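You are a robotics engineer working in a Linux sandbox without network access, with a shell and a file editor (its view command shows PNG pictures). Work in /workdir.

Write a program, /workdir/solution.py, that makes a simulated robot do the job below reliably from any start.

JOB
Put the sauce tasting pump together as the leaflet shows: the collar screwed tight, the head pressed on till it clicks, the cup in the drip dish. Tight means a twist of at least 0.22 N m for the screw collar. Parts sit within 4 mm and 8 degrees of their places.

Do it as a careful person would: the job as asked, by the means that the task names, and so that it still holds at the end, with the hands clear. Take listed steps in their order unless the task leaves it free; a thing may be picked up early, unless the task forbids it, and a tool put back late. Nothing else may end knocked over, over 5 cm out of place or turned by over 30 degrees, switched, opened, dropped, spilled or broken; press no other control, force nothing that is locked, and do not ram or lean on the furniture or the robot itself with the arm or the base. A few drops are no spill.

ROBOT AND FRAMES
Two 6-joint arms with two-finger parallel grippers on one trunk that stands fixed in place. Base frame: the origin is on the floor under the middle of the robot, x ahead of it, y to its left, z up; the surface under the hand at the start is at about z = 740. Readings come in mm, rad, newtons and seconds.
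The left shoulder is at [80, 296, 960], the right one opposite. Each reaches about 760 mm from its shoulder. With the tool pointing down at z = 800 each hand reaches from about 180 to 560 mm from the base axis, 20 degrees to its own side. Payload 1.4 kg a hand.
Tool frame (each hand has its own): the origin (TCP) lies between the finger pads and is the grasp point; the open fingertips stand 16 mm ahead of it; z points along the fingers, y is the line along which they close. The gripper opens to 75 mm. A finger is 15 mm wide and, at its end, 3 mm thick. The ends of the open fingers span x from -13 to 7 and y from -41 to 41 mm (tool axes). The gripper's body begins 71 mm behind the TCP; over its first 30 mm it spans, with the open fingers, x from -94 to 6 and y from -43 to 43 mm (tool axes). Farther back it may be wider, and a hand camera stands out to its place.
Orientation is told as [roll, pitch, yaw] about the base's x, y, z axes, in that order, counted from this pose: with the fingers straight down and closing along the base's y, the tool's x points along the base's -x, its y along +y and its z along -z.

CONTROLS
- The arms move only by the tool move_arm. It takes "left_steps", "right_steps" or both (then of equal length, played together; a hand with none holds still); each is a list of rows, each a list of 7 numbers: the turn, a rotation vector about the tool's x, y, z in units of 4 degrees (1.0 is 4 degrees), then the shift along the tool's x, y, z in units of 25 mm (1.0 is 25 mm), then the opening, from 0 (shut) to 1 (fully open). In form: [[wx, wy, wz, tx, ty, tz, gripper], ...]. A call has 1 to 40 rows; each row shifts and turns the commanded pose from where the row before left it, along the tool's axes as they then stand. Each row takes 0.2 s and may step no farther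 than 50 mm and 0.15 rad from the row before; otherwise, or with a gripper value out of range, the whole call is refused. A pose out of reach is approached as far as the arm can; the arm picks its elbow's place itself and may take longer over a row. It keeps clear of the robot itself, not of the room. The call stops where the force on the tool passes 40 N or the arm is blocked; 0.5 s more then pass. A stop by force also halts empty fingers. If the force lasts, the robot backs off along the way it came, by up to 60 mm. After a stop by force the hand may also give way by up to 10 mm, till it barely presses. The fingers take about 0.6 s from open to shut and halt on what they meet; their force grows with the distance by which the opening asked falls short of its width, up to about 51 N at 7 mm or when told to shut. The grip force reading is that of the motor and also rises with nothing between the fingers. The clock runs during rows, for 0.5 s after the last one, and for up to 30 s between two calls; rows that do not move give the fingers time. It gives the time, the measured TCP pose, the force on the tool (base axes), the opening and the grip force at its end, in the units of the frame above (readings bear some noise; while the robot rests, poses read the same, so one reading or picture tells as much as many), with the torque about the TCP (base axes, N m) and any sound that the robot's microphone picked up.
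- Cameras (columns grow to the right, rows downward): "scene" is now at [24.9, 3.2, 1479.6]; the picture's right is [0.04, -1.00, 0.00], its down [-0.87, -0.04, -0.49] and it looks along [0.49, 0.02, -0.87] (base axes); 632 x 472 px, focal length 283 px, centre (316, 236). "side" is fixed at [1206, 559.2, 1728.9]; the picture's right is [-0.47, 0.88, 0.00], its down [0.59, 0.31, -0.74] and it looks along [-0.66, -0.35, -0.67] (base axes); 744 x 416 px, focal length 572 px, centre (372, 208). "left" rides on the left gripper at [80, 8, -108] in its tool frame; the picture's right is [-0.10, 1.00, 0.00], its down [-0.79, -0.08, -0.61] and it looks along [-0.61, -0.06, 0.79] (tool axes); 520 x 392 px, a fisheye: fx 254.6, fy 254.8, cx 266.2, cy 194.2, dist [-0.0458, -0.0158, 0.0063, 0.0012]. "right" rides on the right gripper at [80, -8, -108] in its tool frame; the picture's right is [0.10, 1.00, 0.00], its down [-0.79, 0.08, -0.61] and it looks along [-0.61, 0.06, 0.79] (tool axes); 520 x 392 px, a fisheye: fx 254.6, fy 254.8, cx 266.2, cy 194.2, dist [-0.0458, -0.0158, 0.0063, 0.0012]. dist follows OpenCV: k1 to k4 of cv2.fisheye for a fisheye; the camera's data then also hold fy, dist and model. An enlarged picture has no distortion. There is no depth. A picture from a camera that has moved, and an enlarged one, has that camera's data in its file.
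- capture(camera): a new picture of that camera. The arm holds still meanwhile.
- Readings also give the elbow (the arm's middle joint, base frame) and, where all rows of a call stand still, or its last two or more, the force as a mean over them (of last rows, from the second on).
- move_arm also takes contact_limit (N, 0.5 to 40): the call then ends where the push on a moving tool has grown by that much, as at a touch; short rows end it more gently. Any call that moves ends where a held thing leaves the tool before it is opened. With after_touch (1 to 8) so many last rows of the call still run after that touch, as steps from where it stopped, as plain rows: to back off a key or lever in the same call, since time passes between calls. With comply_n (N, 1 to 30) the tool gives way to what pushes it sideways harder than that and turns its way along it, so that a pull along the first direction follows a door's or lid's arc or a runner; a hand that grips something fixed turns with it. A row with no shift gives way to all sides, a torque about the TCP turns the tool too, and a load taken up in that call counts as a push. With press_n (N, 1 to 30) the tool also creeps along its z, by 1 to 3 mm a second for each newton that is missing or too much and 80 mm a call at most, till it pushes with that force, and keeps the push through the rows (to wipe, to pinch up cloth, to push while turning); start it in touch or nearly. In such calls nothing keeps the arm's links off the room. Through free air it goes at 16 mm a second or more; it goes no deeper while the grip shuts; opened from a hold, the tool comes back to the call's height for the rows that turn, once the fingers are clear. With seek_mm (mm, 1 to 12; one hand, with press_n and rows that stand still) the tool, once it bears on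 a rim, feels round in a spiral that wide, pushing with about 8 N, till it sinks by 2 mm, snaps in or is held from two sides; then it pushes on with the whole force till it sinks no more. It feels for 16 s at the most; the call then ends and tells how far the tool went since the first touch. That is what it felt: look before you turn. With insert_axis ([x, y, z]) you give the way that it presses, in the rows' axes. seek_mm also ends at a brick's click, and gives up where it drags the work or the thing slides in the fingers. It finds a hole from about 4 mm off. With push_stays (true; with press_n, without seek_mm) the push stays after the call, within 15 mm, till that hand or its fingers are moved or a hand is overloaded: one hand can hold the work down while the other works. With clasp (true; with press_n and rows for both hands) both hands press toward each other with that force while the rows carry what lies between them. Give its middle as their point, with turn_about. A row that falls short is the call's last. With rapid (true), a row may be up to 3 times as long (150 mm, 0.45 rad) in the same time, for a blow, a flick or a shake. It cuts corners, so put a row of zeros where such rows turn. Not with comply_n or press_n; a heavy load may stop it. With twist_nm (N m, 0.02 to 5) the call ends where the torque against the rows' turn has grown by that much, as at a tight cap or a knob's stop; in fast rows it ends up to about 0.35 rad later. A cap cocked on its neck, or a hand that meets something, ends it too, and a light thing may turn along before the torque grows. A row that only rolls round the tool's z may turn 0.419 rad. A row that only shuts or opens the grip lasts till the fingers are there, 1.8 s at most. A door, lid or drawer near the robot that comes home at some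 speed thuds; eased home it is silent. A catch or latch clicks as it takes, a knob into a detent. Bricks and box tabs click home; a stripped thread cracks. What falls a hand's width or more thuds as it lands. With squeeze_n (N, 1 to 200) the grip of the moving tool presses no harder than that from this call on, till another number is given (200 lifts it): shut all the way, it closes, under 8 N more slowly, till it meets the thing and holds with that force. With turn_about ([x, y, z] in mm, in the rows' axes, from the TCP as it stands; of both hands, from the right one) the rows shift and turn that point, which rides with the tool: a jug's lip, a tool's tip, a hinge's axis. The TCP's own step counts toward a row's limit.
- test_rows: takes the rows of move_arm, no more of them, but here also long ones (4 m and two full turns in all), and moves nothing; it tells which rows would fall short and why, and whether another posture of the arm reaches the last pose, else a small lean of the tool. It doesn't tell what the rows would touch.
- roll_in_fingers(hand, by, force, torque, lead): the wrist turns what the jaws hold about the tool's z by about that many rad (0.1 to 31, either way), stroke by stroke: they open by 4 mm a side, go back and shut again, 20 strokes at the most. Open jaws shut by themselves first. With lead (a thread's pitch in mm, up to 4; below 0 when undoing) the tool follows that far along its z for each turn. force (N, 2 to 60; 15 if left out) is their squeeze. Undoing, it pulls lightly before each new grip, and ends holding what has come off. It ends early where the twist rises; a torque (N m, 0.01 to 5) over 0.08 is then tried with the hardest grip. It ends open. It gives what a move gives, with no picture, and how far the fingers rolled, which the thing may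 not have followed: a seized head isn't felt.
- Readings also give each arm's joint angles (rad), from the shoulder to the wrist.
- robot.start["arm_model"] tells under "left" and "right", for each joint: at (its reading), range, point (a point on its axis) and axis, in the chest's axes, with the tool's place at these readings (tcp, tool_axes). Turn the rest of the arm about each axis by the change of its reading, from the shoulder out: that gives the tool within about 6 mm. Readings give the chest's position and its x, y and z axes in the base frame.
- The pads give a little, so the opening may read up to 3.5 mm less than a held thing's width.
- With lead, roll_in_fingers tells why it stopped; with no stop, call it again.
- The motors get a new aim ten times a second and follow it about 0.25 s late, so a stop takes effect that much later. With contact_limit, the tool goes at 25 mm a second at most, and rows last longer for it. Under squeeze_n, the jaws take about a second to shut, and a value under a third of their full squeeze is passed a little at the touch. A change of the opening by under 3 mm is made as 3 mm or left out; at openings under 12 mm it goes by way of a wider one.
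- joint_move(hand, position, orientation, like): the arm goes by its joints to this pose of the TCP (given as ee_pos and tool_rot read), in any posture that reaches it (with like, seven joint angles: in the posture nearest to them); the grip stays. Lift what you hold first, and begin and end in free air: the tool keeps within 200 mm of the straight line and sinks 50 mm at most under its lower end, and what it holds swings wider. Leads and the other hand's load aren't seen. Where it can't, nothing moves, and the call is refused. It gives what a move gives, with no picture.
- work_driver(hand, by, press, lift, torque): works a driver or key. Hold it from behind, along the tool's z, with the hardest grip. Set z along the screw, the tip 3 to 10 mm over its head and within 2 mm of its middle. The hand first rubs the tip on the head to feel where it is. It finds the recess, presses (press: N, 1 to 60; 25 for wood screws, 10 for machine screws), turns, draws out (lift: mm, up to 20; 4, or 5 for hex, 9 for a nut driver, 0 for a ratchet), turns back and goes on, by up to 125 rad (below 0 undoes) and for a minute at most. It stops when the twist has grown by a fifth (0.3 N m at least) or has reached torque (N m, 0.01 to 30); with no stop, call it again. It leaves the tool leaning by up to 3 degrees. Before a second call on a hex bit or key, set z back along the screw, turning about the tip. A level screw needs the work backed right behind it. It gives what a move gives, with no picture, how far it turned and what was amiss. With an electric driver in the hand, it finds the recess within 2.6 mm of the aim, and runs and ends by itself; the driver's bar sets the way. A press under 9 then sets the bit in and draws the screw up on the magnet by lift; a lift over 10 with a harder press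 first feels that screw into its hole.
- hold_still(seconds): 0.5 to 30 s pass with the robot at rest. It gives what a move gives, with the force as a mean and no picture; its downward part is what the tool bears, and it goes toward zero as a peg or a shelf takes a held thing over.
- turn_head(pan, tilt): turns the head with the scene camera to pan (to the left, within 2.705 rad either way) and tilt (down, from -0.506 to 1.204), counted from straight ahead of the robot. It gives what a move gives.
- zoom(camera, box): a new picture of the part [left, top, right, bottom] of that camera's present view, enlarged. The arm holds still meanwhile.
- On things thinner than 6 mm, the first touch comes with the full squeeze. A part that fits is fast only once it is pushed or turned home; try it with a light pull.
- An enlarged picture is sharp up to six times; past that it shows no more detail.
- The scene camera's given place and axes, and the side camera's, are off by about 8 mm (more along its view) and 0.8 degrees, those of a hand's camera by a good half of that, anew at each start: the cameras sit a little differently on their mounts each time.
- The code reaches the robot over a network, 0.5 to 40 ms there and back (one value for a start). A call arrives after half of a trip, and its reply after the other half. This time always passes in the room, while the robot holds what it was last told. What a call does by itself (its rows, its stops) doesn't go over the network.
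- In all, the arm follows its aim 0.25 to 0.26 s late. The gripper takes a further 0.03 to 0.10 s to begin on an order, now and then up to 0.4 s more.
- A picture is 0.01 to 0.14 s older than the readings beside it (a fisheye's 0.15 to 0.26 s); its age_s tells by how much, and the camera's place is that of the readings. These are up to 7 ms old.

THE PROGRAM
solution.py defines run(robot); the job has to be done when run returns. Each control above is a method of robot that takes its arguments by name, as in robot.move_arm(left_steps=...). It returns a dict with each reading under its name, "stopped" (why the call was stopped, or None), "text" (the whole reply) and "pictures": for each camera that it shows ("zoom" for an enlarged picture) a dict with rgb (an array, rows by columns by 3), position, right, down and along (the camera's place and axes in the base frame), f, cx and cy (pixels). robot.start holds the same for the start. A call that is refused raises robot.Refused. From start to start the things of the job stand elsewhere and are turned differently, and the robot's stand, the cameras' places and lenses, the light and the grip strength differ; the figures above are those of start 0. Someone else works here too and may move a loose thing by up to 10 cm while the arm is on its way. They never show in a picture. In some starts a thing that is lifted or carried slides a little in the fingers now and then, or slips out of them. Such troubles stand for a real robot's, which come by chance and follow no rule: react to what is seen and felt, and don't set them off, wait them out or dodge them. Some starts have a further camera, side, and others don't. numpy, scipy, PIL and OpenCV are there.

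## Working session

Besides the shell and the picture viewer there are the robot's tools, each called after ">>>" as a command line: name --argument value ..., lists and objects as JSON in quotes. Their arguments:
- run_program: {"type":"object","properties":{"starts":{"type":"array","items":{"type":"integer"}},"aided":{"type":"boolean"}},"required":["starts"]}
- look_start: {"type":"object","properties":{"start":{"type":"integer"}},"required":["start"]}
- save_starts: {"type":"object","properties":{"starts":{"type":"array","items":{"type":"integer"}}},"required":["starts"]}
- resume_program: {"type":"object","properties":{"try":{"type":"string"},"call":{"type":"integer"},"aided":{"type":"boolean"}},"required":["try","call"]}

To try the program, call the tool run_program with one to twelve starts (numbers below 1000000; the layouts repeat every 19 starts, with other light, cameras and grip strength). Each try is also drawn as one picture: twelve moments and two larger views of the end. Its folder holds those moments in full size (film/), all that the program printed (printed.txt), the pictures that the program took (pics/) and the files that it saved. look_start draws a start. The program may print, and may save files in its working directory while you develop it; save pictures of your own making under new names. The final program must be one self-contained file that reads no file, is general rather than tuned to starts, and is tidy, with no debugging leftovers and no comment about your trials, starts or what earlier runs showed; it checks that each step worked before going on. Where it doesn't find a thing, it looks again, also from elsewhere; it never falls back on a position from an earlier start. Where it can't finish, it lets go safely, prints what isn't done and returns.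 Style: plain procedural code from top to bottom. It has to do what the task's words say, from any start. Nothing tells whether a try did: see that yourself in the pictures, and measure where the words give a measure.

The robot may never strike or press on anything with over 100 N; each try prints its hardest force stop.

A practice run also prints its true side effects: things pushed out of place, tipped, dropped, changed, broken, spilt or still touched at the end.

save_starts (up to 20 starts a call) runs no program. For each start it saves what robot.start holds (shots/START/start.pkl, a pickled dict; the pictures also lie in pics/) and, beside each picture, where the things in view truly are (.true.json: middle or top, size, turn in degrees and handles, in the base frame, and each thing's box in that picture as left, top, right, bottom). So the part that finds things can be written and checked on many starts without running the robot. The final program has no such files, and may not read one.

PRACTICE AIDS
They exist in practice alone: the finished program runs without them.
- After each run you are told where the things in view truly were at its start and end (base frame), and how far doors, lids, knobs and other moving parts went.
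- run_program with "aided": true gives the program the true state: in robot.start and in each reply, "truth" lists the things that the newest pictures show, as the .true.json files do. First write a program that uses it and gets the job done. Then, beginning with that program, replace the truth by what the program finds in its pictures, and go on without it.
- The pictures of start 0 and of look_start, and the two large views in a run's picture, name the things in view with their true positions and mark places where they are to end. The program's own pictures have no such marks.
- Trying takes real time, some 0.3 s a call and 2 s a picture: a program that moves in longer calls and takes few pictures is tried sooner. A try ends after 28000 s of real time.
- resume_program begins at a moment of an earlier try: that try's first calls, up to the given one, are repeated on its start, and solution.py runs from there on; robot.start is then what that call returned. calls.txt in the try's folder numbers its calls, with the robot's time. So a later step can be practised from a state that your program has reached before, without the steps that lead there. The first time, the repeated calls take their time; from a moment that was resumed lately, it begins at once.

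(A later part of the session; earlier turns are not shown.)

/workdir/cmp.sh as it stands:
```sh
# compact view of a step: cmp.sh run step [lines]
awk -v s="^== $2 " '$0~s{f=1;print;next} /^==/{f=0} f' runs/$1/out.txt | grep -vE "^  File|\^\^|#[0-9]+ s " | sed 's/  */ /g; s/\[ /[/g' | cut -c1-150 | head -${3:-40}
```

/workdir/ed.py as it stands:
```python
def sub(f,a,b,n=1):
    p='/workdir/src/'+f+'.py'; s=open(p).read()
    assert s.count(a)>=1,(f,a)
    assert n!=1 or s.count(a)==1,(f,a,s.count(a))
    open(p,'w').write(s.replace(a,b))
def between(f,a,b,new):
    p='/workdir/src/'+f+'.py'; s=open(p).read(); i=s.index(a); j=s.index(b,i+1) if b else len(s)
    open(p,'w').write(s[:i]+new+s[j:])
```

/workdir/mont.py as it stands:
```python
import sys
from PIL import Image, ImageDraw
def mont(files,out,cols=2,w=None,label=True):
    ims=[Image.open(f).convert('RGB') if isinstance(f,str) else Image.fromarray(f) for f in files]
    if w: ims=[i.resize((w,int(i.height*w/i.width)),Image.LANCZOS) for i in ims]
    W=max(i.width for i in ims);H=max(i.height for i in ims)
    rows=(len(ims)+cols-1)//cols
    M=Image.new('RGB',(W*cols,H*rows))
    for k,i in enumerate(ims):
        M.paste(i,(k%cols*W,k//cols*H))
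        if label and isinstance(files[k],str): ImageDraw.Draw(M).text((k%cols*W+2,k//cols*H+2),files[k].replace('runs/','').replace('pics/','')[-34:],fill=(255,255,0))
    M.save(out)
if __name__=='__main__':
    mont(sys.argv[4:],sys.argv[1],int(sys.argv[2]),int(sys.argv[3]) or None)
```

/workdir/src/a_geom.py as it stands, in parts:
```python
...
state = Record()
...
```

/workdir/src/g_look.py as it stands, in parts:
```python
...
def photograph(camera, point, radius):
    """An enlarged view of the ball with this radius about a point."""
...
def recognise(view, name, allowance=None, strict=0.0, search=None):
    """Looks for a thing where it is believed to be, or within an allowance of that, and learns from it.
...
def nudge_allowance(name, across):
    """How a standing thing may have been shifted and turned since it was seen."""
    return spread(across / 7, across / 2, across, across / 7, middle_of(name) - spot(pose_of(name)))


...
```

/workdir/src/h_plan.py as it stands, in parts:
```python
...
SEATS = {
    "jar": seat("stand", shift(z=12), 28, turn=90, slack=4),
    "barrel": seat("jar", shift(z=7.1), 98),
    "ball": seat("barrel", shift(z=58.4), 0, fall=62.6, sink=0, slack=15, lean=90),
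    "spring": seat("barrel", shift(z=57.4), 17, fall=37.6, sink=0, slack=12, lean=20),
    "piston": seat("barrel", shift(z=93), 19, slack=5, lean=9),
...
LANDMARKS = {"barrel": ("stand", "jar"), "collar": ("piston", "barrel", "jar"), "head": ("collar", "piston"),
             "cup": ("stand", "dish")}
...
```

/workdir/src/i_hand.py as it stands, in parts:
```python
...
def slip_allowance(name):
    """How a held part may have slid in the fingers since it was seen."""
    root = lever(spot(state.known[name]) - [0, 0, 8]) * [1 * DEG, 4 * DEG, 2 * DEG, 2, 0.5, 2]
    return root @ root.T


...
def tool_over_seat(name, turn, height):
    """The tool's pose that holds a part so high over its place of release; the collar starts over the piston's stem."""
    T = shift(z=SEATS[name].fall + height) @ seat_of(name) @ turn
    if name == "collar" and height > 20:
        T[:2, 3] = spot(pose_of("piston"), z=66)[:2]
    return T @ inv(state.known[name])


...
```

```bash
cd /workdir; sed -n '/== 12/,/== 13/p' runs/045_start140/out.txt | grep -v " s [a-z]* q" | cut -c1-150 | head -120
```

```text
== 12 the dish in its frame at call 1406 t 1462
    plan right True 0.6 60 49.96
      #236 r dish q0.63 sh1.00 s1 d[-0.4 -0.4 -0. ][-0.  -1.9  0.7]
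      #237 r dish q0.56 sh1.00 s2 d[ 0.4  0.8 -0.1][0.  0.4 0.1]
      #238 r dish q0.61 sh1.00 s1 d[-0.1  0.2  0.1][-0.2  0.2  0.7]
    take: missing -1.53 lag [1.14 2.86 1.9 ]
      #239 r dish q0.62 sh1.00 s2 d[-0.  -0.2  0.4][-1.5  1.3  0.6]
    width 59.7 force 14.2
    grasp off [-0.27  0.03 -0.33  0.31  0.93 -1.2 ]
      #240 r dish q0.64 sh0.97 s0 d[-0.2  0.4 -0.7][ 1.2 -0.3 -0.2]
    goal cost 0.54
      #241 r dish q0.67 sh0.96 s1 d[-0.1  1.3 -0.7][0.7 0.1 0.1]
    goal cost 0.64
      #242 r stand q0.65 sh0.62 s4 d[-0.2  0.3 -0.1][0.8 1.8 2.2]
      #242 r dish q0.73 sh0.96 s1 d[ 0.4 -0.4 -0.1][-1.9 -0.   0.3]
      #243 l stand q0.57 sh0.55 s1 d[-0.1  0.4 -0.2][-0.9 -0.8 -0.2]
      #243 l dish q0.58 sh0.64 s1 d[-0.2 -0.   0.5][ 0.9  0.2 -0.4]
    off [-0.    0.29 -0.35  1.91  0.57  2.42]
      #244 r stand q0.65 sh0.61 s1 d[-0.1  0.  -0.1][ 0.  -0.5  0.8]
      #244 r dish q0.78 sh0.95 s4 d[-0.1  6.   0.1][ 1.1  0.7 -2.7]
      #245 l stand q0.58 sh0.53 s2 d[ 0.2 -0.3 -0.1][-0.   0.7 -0.2]
      #245 l dish q0.20 sh0.60 s2 d[0.2 0.1 0.2][ 0.5 -0.3  0.5]
    off [ 0.12 -5.91 -0.33  0.85 -0.68  3.03]
      #246 r stand q0.64 sh0.68 s1 d[ 0.2 -0.1  0.1][-0.4  0.8  1.1]
      #246 r dish q0.81 sh0.95 s0 d[ 0.  -1.   0.4][-0.1  0.  -0.4]
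      #247 l stand q0.55 sh0.51 s1 d[-0.1  0.2 -0. ][ 0.4 -0.4  0.1]
      #247 l dish q0.28 sh0.65 s5 d[ 0.2  0.  -0.7][-0.1 -0.7  0.9]
    off [-0.16  0.95 -0.26 -0.35 -0.82  1.34]
      #248 r stand q0.64 sh0.66 s2 d[ 0.1 -0.1  0.2][-0.8  0.9  1.2]
      #248 r dish q0.78 sh0.96 s1 d[0.  0.9 0.4][1.6 0.6 0.4]
      #249 l stand q0.54 sh0.51 s1 d[ 0.1  0.3 -0.1][-0.1 -0.4 -0.1]
      #249 l dish q0.39 sh0.63 s9 d[-0.1 -0.9 -0.5][-2.6 -0.9  1.8]
    off [ 0.07 -0.07  0.41  1.02  1.63 -0.73]
      #250 r stand q0.63 sh0.67 s1 d[ 0.1 -0.1  0. ][-0.  -0.2  1.2]
      #250 r dish q0.69 sh0.96 s1 d[-0.1  0.9  0.1][-0.9 -0.5 -0.7]
      #251 l stand q0.54 sh0.53 s1 d[-0.1  0.2 -0.1][ 0.1 -0.1 -0.3]
      #251 l dish q0.32 sh0.64 s4 d[ 0.1 -0.1 -0.4][ 0.9 -0.4  0.8]
    off [ 0.31 -1.04 -0.03  1.29  0.63  1.24]
    fit: lag [-4.45 -3.89 -7.6 ]
      #252 r stand q0.74 sh0.68 s2 d[ 0.2 -0.1 -0. ][-1.2  0.2  0.7]
      #252 r dish q0.92 sh0.83 s0 d[-0.1  0.4  0.1][-0.2 -0.1 -0.9]
      #253 l stand q0.54 sh0.50 s1 d[ 0.1  0.2 -0.1][ 0.4  0.1 -0.3]
      #253 l dish q0.31 sh0.59 s24 d[ 0.1 -0.4 -8.5][ 1.3 -3.2  1.1]
    fit: off [ 0.17 -0.53 -0.08  2.62  0.65  0.37]
      #254 l stand q0.66 sh0.60 s3 d[-0.2 -0.3 -0.2][ 1.7 -1.4 -0.6]
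      #254 l dish q0.68 sh0.99 s3 d[ 0.7 -4.5  0.4][ 0.4 -0.2  2.3]
      #255 r stand q0.73 sh0.66 s4 d[ 0.1 -0.5  0.1][2.2 1.4 0.2]
      #255 r dish q0.64 sh1.00 s4 d[-1.1 -0.5  0.2][-0.  0. -0.]
    in seat [-5.03 -0.21  0.52  0.77 -3.29  2.75]
    TROUBLE the dish does not sit right
      #256 l stand q0.69 sh0.64 s2 d[-0.2 -0.  -0. ][ 0.5 -1.5 -0.8]
      #256 l dish q0.72 sh0.98 s1 d[ 0.2 -0.2  0. ][ 0.1 -0.1  0.4]
      #257 r stand q0.73 sh0.67 s3 d[-0.  -0.3 -0.1][ 1.2  0.9 -0.5]
      #257 r dish q0.70 sh1.00 s2 d[-0.5 -0.2  0.1][-0.3 -0.2 -0.3]
    in seat [-5.13 -0.22  0.52  0.79 -3.39  2.77]
    plan left True 1.19 60 54.73
      #258 l board q0.73 sh0.75 s2 d[-0.1  0.3  0. ][-1.2 -0.2 -1.8]
      #258 l stand q0.71 sh0.64 s2 d[-0.4 -0.1  0.2][ 0.9 -1.2  1.3]
      #259 l dish q0.69 sh1.00 s2 d[-0.3 -0.3  0.5][-0.2 -0.1  0.9]
      #260 l dish q0.66 sh0.90 s1 d[-0.4 -0.2  0.1][-0.6 -1.2  1. ]
      #261 l dish q0.74 sh0.88 s1 d[-0.2 -0.1 -0.1][0.5 0.7 0.4]
    take: missing -0.2 lag [ 0.04 -1.2   1.32]
      #262 l dish q0.69 sh0.87 s3 d[-0.3 -0.1 -0.2][-1.2 -1.5  0.2]
    width 59.7 force 13.5
    grasp off [ 0.08  0.08 -0.04  0.04 -0.03 -0.29]
      #263 l dish q0.70 sh0.96 s0 d[0.2 0.4 0.2][-1.2 -0.4  0.1]
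    goal cost 0.86
      #264 l dish q0.70 sh0.96 s0 d[-0.3  0.1  0.7][ 0.4 -0.1  0. ]
    goal cost 0.95
      #265 l stand q0.74 sh0.62 s2 d[-0.1 -0.1  0.5][ 1.7 -0.1  0.3]
      #265 l dish q0.80 sh0.96 s3 d[-0.1  5.8  0.3][-0.5  0.3 -3.2]
      #266 r stand q0.61 sh0.50 s2 d[ 0.4 -0.2  0.1][-0.9  1.6  1.3]
      #266 r dish q0.20 sh0.61 s13 d[-0.3  0.1  1.1][2.  0.2 1.5]
    off [ 0.15 -5.6   0.04  2.46 -1.26  4.28]
      #267 l stand q0.65 sh0.68 s2 d[-0.3 -0.1  0.3][1.9 0.  1.2]
      #267 l dish q0.78 sh0.96 s3 d[ 0.1 -5.5  0. ][ 2.5 -0.1  3.4]
      #268 r stand q0.63 sh0.48 s1 d[ 0.2 -0.3  0. ][-0.4  0.3  0.6]
      #268 r dish q0.53 sh0.67 s2 d[ 0.8 -0.3 -0.6][ 0.2 -0.2 -0. ]
    off [-0.79  5.42  0.72 -1.66 -0.15 -1.7 ]
      #269 l stand q0.74 sh0.59 s2 d[-0.1 -0.4  0.2][ 1.5 -0.9  1.1]
      #269 l dish q0.74 sh0.96 s0 d[-0.2  0.   0.5][ 0.2  0.1 -0.1]
      #270 r stand q0.61 sh0.49 s0 d[ 0.1 -0.2 -0. ][-0.1  0.2  0.2]
      #270 r dish q0.60 sh0.66 s2 d[ 0.6 -0.3 -0.4][0.3 0.1 0.2]
    off [-0.26 -0.02 -0.08  0.62 -0.66  0.86]
      #271 l stand q0.69 sh0.61 s2 d[ 0.1 -0.1  0.3][1.5 1.  0.2]
      #271 l dish q0.73 sh0.95 s2 d[-0.5 -0.9 -0.5][-1.2 -0.7  0.7]
      #272 r stand q0.63 sh0.46 s0 d[ 0.1 -0.2 -0.1][-0.2 -0.2  0.1]
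      #272 r dish q0.60 sh0.65 s2 d[ 0.7  0.1 -0.1][ 0.7 -0.2 -0.1]
    off [ 0.41  0.61  0.92  1.1   1.88 -0.14]
      #273 l stand q0.72 sh0.59 s1 d[-0.   0.   0.1][ 0.9 -0.7 -0. ]
      #273 l dish q0.84 sh0.95 s5 d[-0.5  7.6  0.1][ 0.8 -0.4 -3.6]
      #274 r stand q0.62 sh0.48 s1 d[ 0.1 -0.1 -0.1][-0.1  0.1  0.2]
      #274 r dish q0.20 sh0.63 s6 d[-0.2  0.   0.4][1.4 0.6 0.7]
    off [ 0.5  -7.71 -0.33  0.92 -0.41  3.7 ]
    fit: lag [-5.2   3.69 -9.36]
      #275 l stand q0.70 sh0.66 s2 d[-0.4  0.2 -0.1][ 0.4 -0.6 -0.6]
      #275 l dish q0.86 sh0.83 s0 d[-0.1 -1.   0.3][ 0.4  0.  -0.4]
      #276 r stand q0.66 sh0.43 s0 d[ 0.1 -0.2 -0.1][-0.  -0.   0.2]
      #276 r dish q0.24 sh0.60 s15 d[-0.8  0.   3.5][0.1 1.9 1.2]
    fit: off [-0.44 -2.1   0.71  2.89 -1.47  0.67]
      #277 l stand q0.69 sh0.67 s1 d[-0.2  0.2  0.3][ 0.1 -0.2 -0.4]
      #277 l dish q0.66 sh1.00 s6 d[ 1.6 -5.1  0.5][-2.2  2.   2.9]
      #278 r stand q0.71 sh0.64 s4 d[ 0.1 -0.6 -0.2][0.3 2.2 0.3]
      #278 r dish q0.63 sh0.99 s2 d[-0.3  0.6 -0.8][ 0.5 -0.2 -0.4]
    in seat [-6.73 -0.86  0.68 -0.24 -2.56  2.63]
    TROUBLE the dish does not sit right
      #279 l stand q0.71 sh0.62 s1 d[-0.1  0.   0.4][ 1.1 -0.2 -0.4]
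      #279 l dish q0.61 sh1.00 s1 d[0.  0.2 0. ][ 0.4 -0.   0.2]
      #280 r stand q0.70 sh0.62 s3 d[ 0.1 -0.3 -0.3][-0.1  1.5 -0.2]
      #280 r dish q0.63 sh0.99 s1 d[-0.2  0.2 -0.3][-0.2  0.1 -0.1]
    in seat [-6.51 -0.82  0.52 -0.28 -2.75  2.68]
      #284 l board q0.63 sh0.20 s1 d[-0.  -0.  -0.3][-0.1 -0.4 -0.1]
      #284 l stand q0.75 sh0.84 s3 d[-0.  -0.  -0.1][-0.4 -1.  -1.1]
      #285 r board q0.71 sh1.00 s2 d[-0.1  0.3  0.1][-1.7  1.1  0.7]
      #285 r stand q0.73 sh0.84 s0 d[0.  0.  0.1][ 0.4  0.1 -0.1]
    search round dish 1.07 3 [362.49  51.82 761.65] [ 0.02 -0.12  0.99]
      #285 l dish q0.77 sh1.00 s0 d[-0.1  1.5  0.7][-0.2  1.8  0.4]
      #285 r dish q0.75 sh1.00 s0 d[-0.  -0.2  0. ][ 0.5 -1.  -0.9]
    plan left True 1.21 2 11.83
      #287 l board q0.84 sh0.30 s1 d[0.2 0.1 0.1][ 0.9  0.6 -0.3]
```

```bash
cd /workdir; cat /tmp/show.py | head -30; cat off.py; python /tmp/show.py 045_start140 3 fit 242 244 245 269 273 274
```

```text
exec(open('/workdir/off.py').read())
L=load(sys.argv[1]); ims=[]
for k in map(int,sys.argv[4:]):
    v=view_of(L[k]); im=draw(v,[(n,F) for n,T,F,q in L[k].get('fits',[])] if sys.argv[3]!='raw' else [],1,0.7)
    cv2.putText(im,str(k),(4,22),0,0.8,(255,255,0),2); ims.append(im)
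n=int(sys.argv[2]); grid(ims,n,min(640,1600//n))
import glob,sys,json
for f in sorted(glob.glob('/workdir/src/[a-x]_*.py'))+['/workdir/src/z_debug.py']: exec(compile(open(f).read(),f,'exec'))
sys.path.insert(0,'/workdir')
from mont import mont
def blank():
    state.known={h:ERROR_MEANS.copy() for h in SIDE}; state.held={}; state.doubt=np.zeros((148,148)); state.grip={h:1. for h in SIDE}; state.width={h:75. for h in SIDE}; state.joints={h:PARKED.copy() for h in SIDE}; state.aim={}; state.finder={}; state.fitted=[]; state.failed=[]; state.clicked=False; state.rest={}; state.mistaken=[]; state.last_seen={}; state.fallen=set(); state.tries=0; state.squeezing={h:False for h in SIDE}
def layout(k):
    blank(); t=json.load(open('/workdir/truth19.json'))[str(k)]
    for n,x in t.items():
        if n in NAMES: state.known[NAMES[n]]=truth_pose(x)
    if 'stand' not in state.known: state.known['stand']=shift(*{1:(391,-50),16:(541,0)}[k],740)
    if 'leaflet' not in state.known: state.known['leaflet']=state.known['stand']@shift(75,230)
def load(run):
    L=pickle.load(open(f'/workdir/runs/{run}/log.pkl','rb'))
    if isinstance(L,tuple): L=L[0]
    for l,f in zip(L,sorted(glob.glob(f'/workdir/runs/{run}/pics/*zoom.png'),key=lambda f:int(f.split('/')[-1].split('_')[0]))[-len(L):]): l['file']=f
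    return L
def view_of(l):
    if 'state' in l: restore(l['state'])
    else: state.reply=dict(l['reply'],stopped=None); take_reply(state.reply)
    v=make_view(dict(l['pic'],rgb=cv2.imread(l['file'])[...,::-1].copy()),camera_now(l['camera'])); v.camera=l['camera']; place_blockers(v)
    return v
def truths(L):
    return {NAMES[t['name']]:t for l in L for t in (l['truth'] or []) if t['name'] in NAMES}
def grid(ims,n,w=640,out='/workdir/m.png'):
    ims=[cv2.resize(i,(w,int(w*i.shape[0]/i.shape[1])),interpolation=cv2.INTER_AREA if w<i.shape[1] else cv2.INTER_CUBIC) for i in ims]; h=max(i.shape[0] for i in ims)
    ims=[np.pad(i,((0,h-i.shape[0]),(0,0),(0,0))) for i in ims]
    while len(ims)%n: ims.append(0*ims[0])
    cv2.imwrite(out,np.vstack([np.hstack(ims[i:i+n]) for i in range(0,len(ims),n)])[...,::-1])
def crop(v,items,p,r,S=3):
    im=draw(v,items,S,0.7); u=project(v,p)*S; h=int(r*v.f/norm(p-spot(v.T))*S)
    im=np.pad(im,((h,h),(h,h),(0,0))); u=np.clip(u.astype(int)+h,h,np.array(im.shape[1::-1])-h)
    return im[u[1]-h:u[1]+h,u[0]-h:u[0]+h].copy()
def old_views(run):
    L=load(run); blank(); p=L[0]['pic']; assume('scene',axes(p['position'],p['right'],p['along']),spread(.6,.6,6,8))
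    return L,[view_of(l) for l in L[:11]]
def topmap(c,r=170,S=1.5,extra=()):
    im=np.full((int(2*r*S),int(2*r*S),3),255,np.uint8)
    px=lambda p:np.stack([(c[1]+r-p[...,1])*S,(c[0]+r-p[...,0])*S],-1).astype(np.int32)
    for T,half,corner in obstacles():
        P=carry(T,np.vstack([ring(z,*half[:2],corner,0,0)[::4] for z in(-half[2],half[2])]))
        cv2.polylines(im,[cv2.convexHull(px(P))],True,(int(min(255,(P[:,2].max()-740)*3)),0,0),1)
    for b in extra: cv2.circle(im,tuple(px(b[:3]).tolist()),int(b[3]*S),(0,160,0),1)
    return im
```

View /workdir/m.png

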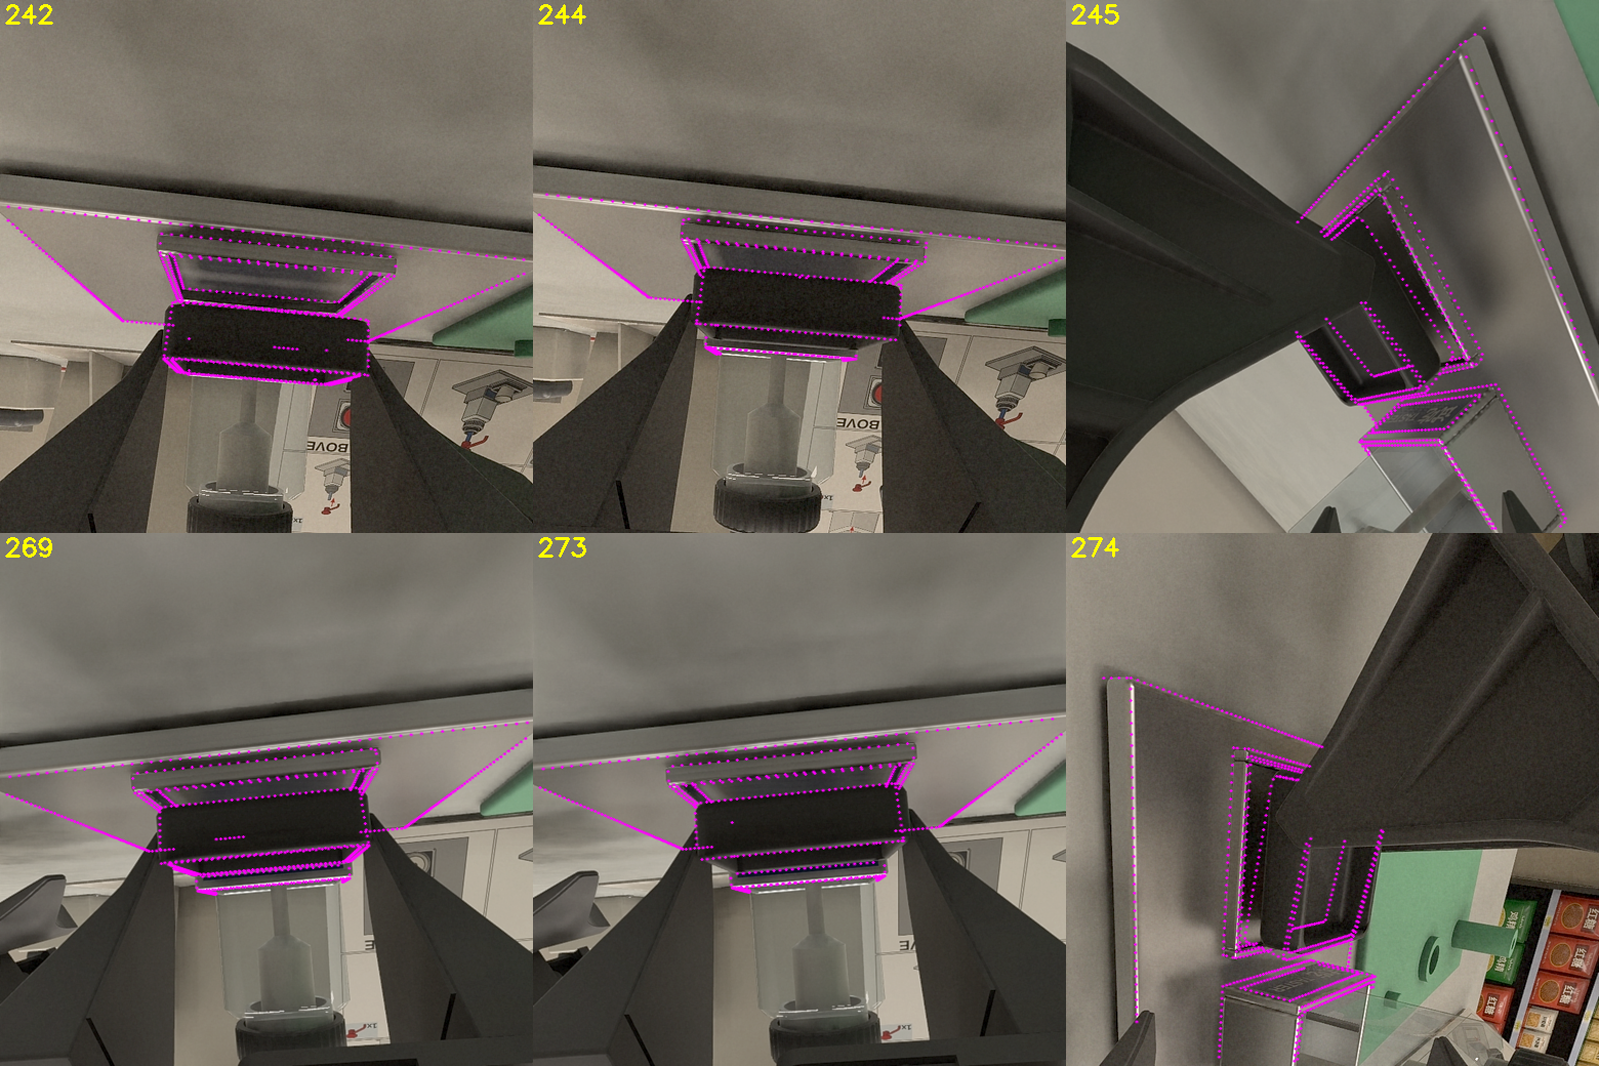

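```bash
cd /workdir; python - <<'E'
from ed import *
between('i_hand','def watch(','def tool_over_seat(','''def find_again(view, name, allowance):
    return recognise(view, name, allowance) or recognise(view, name, 16 * allowance, strict=0.05)


def watch(name, cameras, point):
    """Measures by sight how a held part stands to the things that it goes onto.

    If the second camera does not bear out what the first makes of the part, they try it the other way round.
    """
    views, marks, seen = [photograph(camera, point, 70) for camera in cameras], LANDMARKS.get(name, [SEATS[name].on]), set()
    for view in views:
        for mark in marks:
            look = find_again if mark == marks[0] and mark not in seen else recognise
            if look(view, mark, None if mark in seen else nudge_allowance(mark, 0.5)):
                seen.add(mark)
    known, doubt, outcomes = state.known, state.doubt, []
    for first, second in (views, views[::-1]):
        state.known, state.doubt = dict(known), doubt.copy()
        found = find_again(first, name, slip_allowance(name))
        confirmed = recognise(second, name) if found else find_again(second, name, slip_allowance(name))
        outcomes.append((bool(found) + bool(confirmed), state.known, state.doubt))
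        if not found or confirmed is not False:
            break
    sightings, state.known, state.doubt = max(outcomes, key=lambda outcome: outcome[0])
    return sightings and seen


''')
E
sh cmp.sh 045_start115 4 24; sh cmp.sh 045_start115 2 34;  sh cmp.sh 045_start105 10 48
```

```text
== 4 the ball in the barrel at call 437 t 434
 plan right True 1.66 12 0.04
 #112 r board q0.54 sh0.92 s6 d[0.8 0. 1. ][0.5 5. 3.4]
 #113 r ball q0.62 sh1.00 s1 d[0.1 0. 0.2][-0.6 2.2 2.3]
 #114 r ball q0.55 sh1.00 s0 d[0. -0. 0.1][0.5 1. 1.3]
 #115 r ball q0.66 sh1.00 s0 d[-0.1 0.2 2.2][0.1 -0.3 0.6]
 take: missing 4.9 lag [0.34 -1.52 -7.36]
 #116 r ball q0.69 sh1.00 s0 d[-0. 0. 0.6][0.1 0.1 0.1]
 width 10.0 force 22.5
 grasp off [-0.54 0.19 -0.39 0.57 1.84 5.14]
 #117 r ball q0.67 sh0.73 s0 d[-1. 0. 0.][-0.2 -1.6 -1. ]
 goal cost 0.09
 #118 r ball q0.79 sh0.73 s0 d[0.2 0.3 -0. ][-0.3 0.2 -0.6]
 goal cost 0.08
 #119 r barrel q0.62 sh0.80 s0 d[-0. -0.1 -0. ][-0.3 0.2 0.3]
 #119 r ball q0.72 sh0.77 s0 d[0.1 0.1 -0. ][-0.2 0.1 -0.2]
 !! 502 hold_still None ['heard: thud']
 #120 l barrel q0.78 sh0.69 s2 d[0. 0.2 0.1][2.1 -0.9 1.2]
 #120 l ball q0.00 sh0.00 s0 d[0. 0. 0.][0. 0. 0.]
 off [0.09 -0.08 -0. -0.37 0.38 1.62]
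 !! 504 move_arm stopped in row 1 (right hand): the held thing left the tool; the commanded pose is now the measured one []
 TROUBLE the right arm was stopped: stopped in row 1 (right hand): the held thing left the tool; the commanded pose is now the measured one
 #121 l barrel q0.90 sh1.00 s1 d[-0. 0.3 0. ][3.3 -2.5 2. ]
 #121 l ball q1.00 sh1.00 s0 d[0. 0. -0.][-0.3 0.1 0.4]
== 2 the ball kept from rolling at call 209 t 236
 #70 l board q0.67 sh0.65 s2 d[0.5 -0.1 -0.9][2.3 1.6 1.4]
 #70 l barrel q0.86 sh0.79 s1 d[0.4 -0.6 -0. ][2. 1.3 -3.2]
 #71 l ball q0.58 sh1.00 s0 d[-0. -0. -0.1][2. 0.6 -1.8]
 #72 l ball q0.59 sh1.00 s2 d[0.2 0.5 -7.1][-1.1 -0.4 1.4]
 #73 l ball q0.65 sh1.00 s1 d[0.1 0.1 -2.2][-0.8 -0.3 0.8]
 take: missing 0.5 lag [1.3 -1.87 -5.87]
 #74 l ball q0.19 sh1.00 s12 d[0.6 0.4 -0.9][-4.2 4.2 -0.1]
 width 10.0 force 20.0
 grasp off [-0.4 0.01 0.12 -0.14 1.05 0.22]
 !! 253 move_arm stopped in row 4 (left hand): the held thing left the tool; the commanded pose is now the measured one []
 TROUBLE the left arm was stopped: stopped in row 4 (left hand): the held thing left the tool; the commanded pose is now the measured one
 located ball 0.6 scene [224.48 80.58 746. ] [0. 0. 1.]
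== 10 the head clicked on at call 1167 t 1226
 plan left False 2.7 21 29.48
 #197 l board q0.63 sh0.96 s7 d[-0.4 -0.5 -0.8][4.2 -4. 1.4]
 #198 l head q0.74 sh1.00 s1 d[0.7 -0.4 -0.8][0.5 1.2 1.3]
 #199 l head q0.72 sh1.00 s1 d[0.6 -0.3 -0.2][0.3 -1.2 1.2]
 #200 l head q0.72 sh1.00 s1 d[0.4 -0.2 0. ][0.4 -0.2 1. ]
 take: missing 5.46 lag [0.15 -1.55 -7.9 ]
 TROUBLE the fingers do not get down to the head
 plan left False 2.22 21 11.2
 #203 l board q0.65 sh0.97 s2 d[-0.2 0.2 -0.5][0.3 -2. 0.1]
 #204 l head q0.71 sh1.00 s0 d[0.3 -0.3 -0.5][1. 0.6 -0.1]
 #205 l head q0.69 sh1.00 s0 d[0.4 -0.2 0.1][0.7 0.3 0.2]
 #206 l head q0.67 sh1.00 s0 d[0.3 -0. -0. ][-0.4 -0.1 0.2]
 take: missing 8.07 lag [0.02 0.51 -7.52]
 TROUBLE the fingers do not get down to the head
 #210 l board q0.61 sh0.95 s5 d[0.1 0.5 0.7][-0.5 -2. 0.1]
 #211 r board q0.74 sh1.00 s2 d[0.3 0.1 -0.6][2. 0.2 1.6]
 search round head 0.98 3 [238.94 189.59 759.39] [0.02 -0.95 0.31]
 #211 l head q0.77 sh1.00 s0 d[0.5 0.2 1.1][1.2 -1.8 -2.1]
 #211 r head q0.77 sh1.00 s1 d[-0.6 0.5 -0.8][-0.1 1.4 1.7]
 plan right False 3.21 21 48.49
 #213 r board q0.71 sh0.73 s2 d[0.4 0.1 0.1][-0.4 2.6 2.1]
 #214 r head q0.82 sh1.00 s0 d[-0.3 -0.2 -0. ][1.6 0.5 -0.4]
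 #215 r head q0.80 sh0.98 s0 d[0.1 0. 0.2][1.4 0.5 0.1]
 #216 r head q0.75 sh0.95 s0 d[0.2 -0.1 -0.5][0.3 -0.4 -0.1]
 take: missing 3.91 lag [0.43 -1.76 -8.04]
 #217 r head q0.74 sh0.91 s0 d[0.1 0. -0.1][-0.3 0.5 0. ]
 width 21.0 force 28.4
 grasp off [-0. 0.38 0.4 4.05 0.86 2.02]
 #218 r head q0.78 sh0.70 s1 d[1. -0.4 3. ][-2.2 1.9 0.4]
 goal cost 0.25
 #219 r head q0.81 sh0.74 s0 d[1. 0.7 0.1][-0.2 -0. -0.3]
 goal cost 0.24
 #220 r head q0.81 sh1.00 s0 d[1.2 0.1 -0.7][0.7 -0.3 1. ]
 search round head 0.99 3 [339.99 -265.09 753.49] [-0.08 -0.95 0.3 ]
 #225 l head q0.79 sh1.00 s0 d[0.5 1.6 -1.3][-0.1 -0.2 -0.5]
 #225 r head q0.77 sh1.00 s1 d[0.3 -1.2 1. ][0. 0.1 0.1]
 plan right False 0.91 38 27.64
 #228 r head q0.78 sh1.00 s0 d[-0.3 -0.1 0.1][0.2 -0.2 -0.8]
 #229 r head q0.75 sh1.00 s0 d[-0.3 -0.2 0. ][-0. -0.1 -0.9]
 #230 r head q0.74 sh1.00 s0 d[-0.1 -0. -0.1][0.1 0. -0.6]
 take: missing -0.91 lag [-0.48 -0.36 -0.79]
 #231 r head q0.74 sh1.00 s0 d[0.1 0.2 0.1][-0.2 0.4 -0.7]
 width 36.4 force 34.0
 grasp off [-0.29 -0.18 0.17 0.96 0.05 -1.04]
 #232 r head q0.80 sh0.98 s0 d[0.1 0.3 0.2][0.3 -0.6 -0.1]
 goal cost 0.0
 #233 r head q0.80 sh0.98 s0 d[0.2 -0.9 -0.2][0.8 0.1 -0.2]
```

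```bash
cd /workdir; for r in runs/03[789]_start* runs/045_start*; do grep -A2 "take: missing" $r/out.txt | tr '\n' ' ' | sed 's/--/\n/g' | grep " ball " | sed 's/  */ /g' | cut -c1-140 | sed "s|^|$(basename $r) |"; done; sed -n '/== 8/,/== 9/p' runs/045_start145/out.txt | grep -vE " s [a-z]* q" | tail -62 | cut -c1-130 | head -44
```

```text
037_start84  take: missing 4.0 lag [ 1.16 -2.05 -8.45] TROUBLE the fingers do not get down to the ball #100 s ball q0.70 sh1.00 s0 d[-0. 0. 0.][ 1.1 -1.
037_start84  take: missing 0.07 lag [ 0.02 0.8 -1.1 ] #105 l ball q0.73 sh1.00 s1 d[ 0.1 0.3 -0.5][-0.5 -0.2 0.4] width 10.6 force 24.4 
037_start85  take: missing 1.28 lag [ 0.42 0.51 -8.79] #86 l ball q0.62 sh0.91 s0 d[ 0.2 -0. -0.2][ 0. -0.1 0.7] width 10.9 force 8.7 
037_start86  take: missing 1.6 lag [-3.15 -1.38 -7.04] #97 l ball q0.66 sh1.00 s0 d[-0.1 0. -1. ][-0.4 0.1 0.6] width 10.6 force 21.7 
037_start87  take: missing 3.03 lag [-0.14 0.38 -7.03] #94 r ball q0.46 sh1.00 s1 d[0.4 0.1 0.4][-0.6 0.9 0.1] width 10.4 force 23.3 
037_start88  take: missing 0.72 lag [ 0.08 2.83 -7.96] #81 l ball q0.64 sh1.00 s1 d[0.7 0. 0.4][-0.5 -0.1 0.1] width 10.6 force 20.1 
037_start90  take: missing 1.89 lag [ 0.04 -0.5 -8.07] #87 r ball q0.62 sh1.00 s0 d[-0.3 -0. 0. ][ 0.3 -0.3 0.2] width 10.8 force 12.6 
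037_start91  take: missing 0.76 lag [-2.64 -2.09 -8.23] #86 l ball q0.59 sh1.00 s0 d[-0.1 0.2 -0.3][-0.2 -0.2 0.1] width 10.7 force 12.1 
038_start108  take: missing 0.45 lag [-4.5 3.97 -6.29] #98 l ball q0.05 sh1.00 s1 d[-0.1 0.1 -0.3][-0.5 -0.6 -0.2] width 10.4 force 24.4 
038_start92  take: missing 1.2 lag [-0.89 1.66 -7.31] #97 l ball q0.52 sh0.97 s0 d[-0.1 -0. 0. ][ 0.1 -0.6 -0.9] width 10.4 force 23.9 
038_start93  take: missing 0.5 lag [-1.71 0.8 -5.85] #94 l ball q0.69 sh1.00 s1 d[-0.1 0.1 -0.2][-0.7 -0.9 -0.3] width 10.8 force 11.6 
038_start94  take: missing 0.12 lag [-1.67 0.2 -0.68] #80 l ball q0.44 sh0.81 s0 d[-0.1 0.3 -0.1][ 1. -0.3 -0.3] width 10.6 force 23.8 
038_start95  take: missing 2.04 lag [-1.26 -0.91 -7.89] #87 l ball q0.54 sh1.00 s1 d[-0.3 0.3 -0.1][-0.1 -1.2 -0.1] width 10.5 force 21.0 
038_start97  take: missing 1.6 lag [-2.07 0.84 -7.22] #93 l ball q0.61 sh1.00 s1 d[-0.1 -0.1 0.6][-0.2 -0.9 0.4] width 10.8 force 8.8 
039_start105  take: missing 1.12 lag [ 3.48 -0.49 -8.53] #93 l ball q0.57 sh1.00 s1 d[ 0.4 -0.2 0.3][0. 0. 0.2] width 10.4 force 24.0 
039_start116  take: missing 0.35 lag [ 0. 0.84 -0.48] #95 l ball q0.62 sh1.00 s0 d[-0.1 0. 0.2][ 0.6 -0.1 0.3] width 10.8 force 8.7 
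039_start117  take: missing 0.16 lag [-0.02 -0.17 1.64] #102 l ball q0.77 sh1.00 s1 d[ 0.1 0.4 -1.9][0.1 0. 0.5] width 10.9 force 10.8 
039_start118  take: missing 2.56 lag [-0.92 -3.04 -7.04] #89 r ball q0.55 sh1.00 s0 d[ 0. -0. 0.5][-0.7 0.1 0.7] width 10.4 force 23.6 
039_start124  take: missing 0.41 lag [-0.26 -0.05 -1.21] #127 l ball q0.64 sh1.00 s0 d[-0.2 0. 0.2][0. 0.2 0.7] width 10.6 force 24.5 
039_start127  take: missing 0.47 lag [-0.29 -0.78 -0.02] #109 l ball q0.66 sh1.00 s1 d[ 0. -0. 0.6][0.9 0.1 0.4] width 10.9 force 11.6 
039_start96  take: missing 7.9 lag [ 1.12 -3.25 -7.32] TROUBLE the fingers do not get down to the ball #86 s ball q0.07 sh1.00 s0 d[ 0. -0. -0.][0.1 0.1
039_start96  take: missing 6.42 lag [ 1.26 -1.49 -8.17] TROUBLE the fingers do not get down to the ball #93 s ball q0.53 sh1.00 s0 d[ 0. -0. -0.][-0.3 1
039_start96  take: missing 4.32 lag [-1.36 1.69 -9.61] #98 l ball q0.68 sh1.00 s1 d[-0. 0.1 -0.1][ 0.8 -0. 0.7] width 10.4 force 24.7 
045_start105  take: missing 2.48 lag [-2.55 0.87 -8.2 ] #101 l ball q0.57 sh1.00 s0 d[-0.2 0.1 0.5][-0.1 -0.9 1. ] width 10.4 force 23.9 
045_start115  take: missing 0.5 lag [ 1.3 -1.87 -5.87] #74 l ball q0.19 sh1.00 s12 d[ 0.6 0.4 -0.9][-4.2 4.2 -0.1] width 10.0 force 20.0 
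045_start115  take: missing 4.9 lag [ 0.34 -1.52 -7.36] #116 r ball q0.69 sh1.00 s0 d[-0. 0. 0.6][0.1 0.1 0.1] width 10.0 force 22.5 
045_start134  take: missing 1.46 lag [ 1.79 -2.3 -7.25] #60 l ball q0.17 sh1.00 s13 d[ 0.7 0.4 -0.5][-4.4 4.4 -0.9] width 10.4 force 11.7 
045_start134  take: missing 0.05 lag [ 1.1 0.96 -0.76] #94 l ball q0.51 sh1.00 s0 d[-0.1 -0. -0.5][ 0.3 -0. -0.5] width 10.4 force 23.2 
045_start140  take: missing 0.41 lag [-1.07 2.89 -2.08] #99 l ball q0.68 sh1.00 s1 d[ 0.3 0.1 -0.6][0.6 0.1 0.4] width 10.5 force 21.7 
045_start141  take: missing 2.2 lag [-0.52 -2.84 -7.87] #96 r ball q0.55 sh1.00 s1 d[ 0.1 -0. -0.1][-1.1 -0.2 0.9] width 10.8 force 9.9 
045_start142  take: missing 0.19 lag [-0.42 1.1 -0.94] #81 l ball q0.65 sh1.00 s0 d[ 0.1 -0.1 0.2][ 0.2 -0.9 0.1] width 10.4 force 26.5 
045_start144  take: missing 0.82 lag [-0.55 -2.5 -7.38] #95 r ball q0.61 sh1.00 s0 d[-0. 0.2 -0.4][ 0. -0.1 0.1] width 10.6 force 22.9 
045_start145  take: missing -0.03 lag [ 0.17 -0.77 0.09] #83 l ball q0.66 sh1.00 s1 d[ 0.6 -0. -0.4][ 0.4 0.6 -0.4] width 10.6 force 20.8 
      #156 l collar q0.48 sh0.21 s1 d[-0.   0.2  0.1][ 0.5 -0.   0. ]
    off [-0.36 -0.15  0.93  0.1  -1.16 -0.51]
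      #157 r piston q0.00 sh0.00 s0 d[0. 0. 0.][0. 0. 0.]
      #157 r piston q0.00 sh0.00 s0 d[0. 0. 0.][0. 0. 0.]
      #157 r barrel q0.78 sh0.28 s0 d[ 0. -0. -0.][0.6 0.1 0.1]
      #157 r jar q0.55 sh0.58 s1 d[-0.   0.2  0.1][-0.7 -0.7 -0.4]
      #157 r collar q0.69 sh1.00 s0 d[ 0.1  0.1 -2.1][-0.1  0.  -0.3]
      #158 l piston q0.60 sh0.48 s0 d[ 0.1 -0.1 -0. ][-0.4 -0.2 -0.1]
      #158 l barrel q0.49 sh0.64 s1 d[ 0.  -0.2 -0. ][-0.5 -0.2  0.2]
      #158 l jar q0.70 sh0.27 s1 d[-0.2  0.1  0.1][0.5 0.6 0.1]
      #158 l collar q0.47 sh0.19 s0 d[-0.   0.1  0.1][ 0.3 -0.  -0. ]
    off [-0.01 -0.13  1.52  0.5   0.16  3.17]
      #159 r piston q0.73 sh0.33 s1 d[-1.2  0.1  0.1][0.1 2.  1.3]
      #159 r barrel q0.00 sh0.00 s0 d[0. 0. 0.][0. 0. 0.]
      #159 r jar q0.50 sh0.49 s4 d[ 0.2  0.2 -0.1][ 1.  -2.7 -0. ]
      #159 r collar q0.60 sh0.89 s0 d[-0.4 -0.8  0. ][ 0.2 -0.1  0.1]
      #160 l piston q0.00 sh0.00 s0 d[0. 0. 0.][0. 0. 0.]
      #160 l barrel q0.78 sh0.11 s0 d[-0.  0. -0.][-0.   0.  -0.1]
      #160 l jar q0.42 sh0.60 s1 d[-0.1 -0.2 -0. ][ 0.2 -0.4  0.2]
      #160 l collar q0.64 sh0.10 s0 d[-0.  0.  0.][-0.2  0.2 -0.6]
    off [ 0.35  0.63 -0.04  0.69 -2.27  1.01]
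      #161 r piston q0.75 sh0.33 s3 d[ 0.3  0.1 -0.2][ 1.2 -1.5 -0.6]
      #161 r barrel q0.00 sh0.00 s0 d[0. 0. 0.][0. 0. 0.]
      #161 r jar q0.56 sh0.52 s1 d[ 0.1 -0.3  0.1][ 0.5 -0.2  0.3]
      #161 r collar q0.59 sh0.88 s0 d[ 0.3  0.2 -0.9][ 0.  -0.   0.2]
      #162 l piston q0.00 sh0.00 s0 d[0. 0. 0.][0. 0. 0.]
      #162 l barrel q0.80 sh0.06 s0 d[-0.  0.  0.][ 0.  0. -0.]
      #162 l jar q0.42 sh0.58 s0 d[-0.2 -0.1  0. ][-0.  -0.1 -0. ]
      #162 l collar q0.64 sh0.09 s0 d[ 0.  -0.   0.1][ 0.2 -0.2  0.6]
    off [-0.29 -0.35  0.32  1.08 -1.7  -0.72]
      #163 r piston q0.75 sh0.34 s2 d[ 0.4 -0.  -0.1][ 0.1 -1.3 -0.5]
      #163 r barrel q0.00 sh0.00 s0 d[0. 0. 0.][0. 0. 0.]
      #163 r jar q0.54 sh0.46 s1 d[ 0.1 -0.1 -0. ][ 0.9 -0.1  0.4]
      #163 r collar q0.61 sh0.91 s0 d[-0.   0.1 -1.1][-0.1  0.1 -0.3]
      #164 l piston q0.00 sh0.00 s0 d[0. 0. 0.][0. 0. 0.]
      #164 l barrel q0.73 sh0.09 s1 d[-0.2  0.   0. ][ 0.   0.7 -0.1]
      #164 l jar q0.43 sh0.57 s1 d[-0.1 -0.1 -0.5][ 0.  -0.1 -0.2]
      #164 l collar q0.57 sh0.13 s1 d[-0.  -0.1  0.1][ 0.6 -0.2  0.8]
    off [-0.09 -0.05  0.3   0.55 -1.05 -0.45]
    fit: lag [-0.62  0.02 -9.5 ]
      #165 r piston q0.44 sh0.42 s0 d[ 0. -0. -0.][ 0.2 -0.2  0.1]
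      #165 r barrel q0.00 sh0.00 s0 d[0. 0. 0.][0. 0. 0.]
      #165 r jar q0.40 sh0.45 s0 d[ 0. -0. -0.][0.2 0.3 0.1]
      #165 r collar q0.63 sh0.90 s0 d[-0.1 -0.2 -0.1][-0.2  0.1 -0.6]
```

```bash
cd /workdir; sh cmp.sh 045_start145 12 44
```

```text
== 12 the dish in its frame at call 1225 t 1273
 plan right True 0.77 2 0.23
 #202 r dish q0.75 sh1.00 s1 d[0.1 0.8 -0. ][0.2 0.6 0.4]
 #203 r dish q0.03 sh0.97 s2 d[0.1 0.4 -0.2][-3.7 -0.8 -0.9]
 located dish 0.66 right [432.61 -348.74 748. ] [0. 0. -1.]
 #205 r dish q0.70 sh0.80 s2 d[-0.5 1. 3.3][0.2 -0.6 0.3]
 TROUBLE the dish is not where it was
 TROUBLE no hand can get at the dish
 search round dish 1.19 3 [431.2 -346.43 749.77] [0.01 -0. 1. ]
 #212 l dish q0.78 sh1.00 s0 d[-2. 0.8 -0.1][-1.1 1.1 3. ]
 #212 r dish q0.74 sh1.00 s3 d[1.3 -0.7 0.7][0.8 -0.8 -1.4]
 plan right True 1.1 60 51.88
 #215 r dish q0.58 sh1.00 s2 d[0.2 -0.5 0.3][1.4 0.8 -2.1]
 #216 r dish q0.52 sh1.00 s1 d[0.4 -0.5 -0.3][0.2 0.4 -0.6]
 #217 r dish q0.63 sh1.00 s1 d[0.3 -0.3 0. ][-0.5 0.3 0. ]
 take: missing -0.98 lag [-0.89 0.2 0.6 ]
 #218 r dish q0.66 sh1.00 s1 d[0.1 0.1 0.3][-0.7 1.3 0.1]
 width 59.6 force 13.6
 grasp off [0.02 0.06 0. -2.6 -0.13 -1.35]
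 #219 r dish q0.40 sh0.94 s4 d[-0. 0. 1.2][0.9 6.1 -0.8]
 slide 0.82 0.48 [0.09 10.01 -0.25 5.08 -0.22 -1.47]
 #219 r dish q0.80 sh0.99 s0 d[0. -0.1 -0.4][-0. -0.3 0. ]
 goal cost 791.78
 TROUBLE the dish lies badly in the fingers
 #220 r dish q0.78 sh1.00 s0 d[0.1 0. -0.2][-0.1 -0.2 -0. ]
 goal cost 745.1
 TROUBLE the dish lies badly in the fingers
 #221 r dish q0.72 sh1.00 s0 d[-0. -0. -0.4][-0.2 -0.5 -0. ]
 goal cost 752.21
 TROUBLE the dish lies badly in the fingers
 #222 r dish q0.71 sh1.00 s0 d[-0.1 -0.1 -0.4][0.1 -0.1 0. ]
 goal cost 19713.19
 goal cost 0.14
 #223 r dish q0.80 sh1.00 s0 d[0. -0.1 0.1][-0.6 0.3 0.1]
 goal cost 0.13
 #224 r dish q0.46 sh1.00 s5 d[-1.4 1.6 3.4][5.4 -3.7 -3.9]
 search round dish 1.1 3 [496.65 -465.5 747.96] [-0.01 0.01 1. ]
 #229 l dish q0.74 sh1.00 s1 d[-0.8 -0.1 -0.1][2.6 3.6 0.9]
 #229 r dish q0.81 sh1.00 s1 d[0.6 -0.1 -0. ][-1.9 -2.5 -0.9]
 plan right True 0.79 2 0.55
 #232 r dish q0.77 sh1.00 s0 d[-0.1 0.2 0.1][-0. -0.2 -1. ]
 #233 r dish q0.69 sh0.96 s0 d[0.2 0. -0.1][-0.4 -0.2 -1.1]
 #234 r dish q0.61 sh0.93 s1 d[0.2 -0.2 0. ][0.6 1.4 -0.4]
 take: missing -1.61 lag [-0.92 2.2 -0.04]
```

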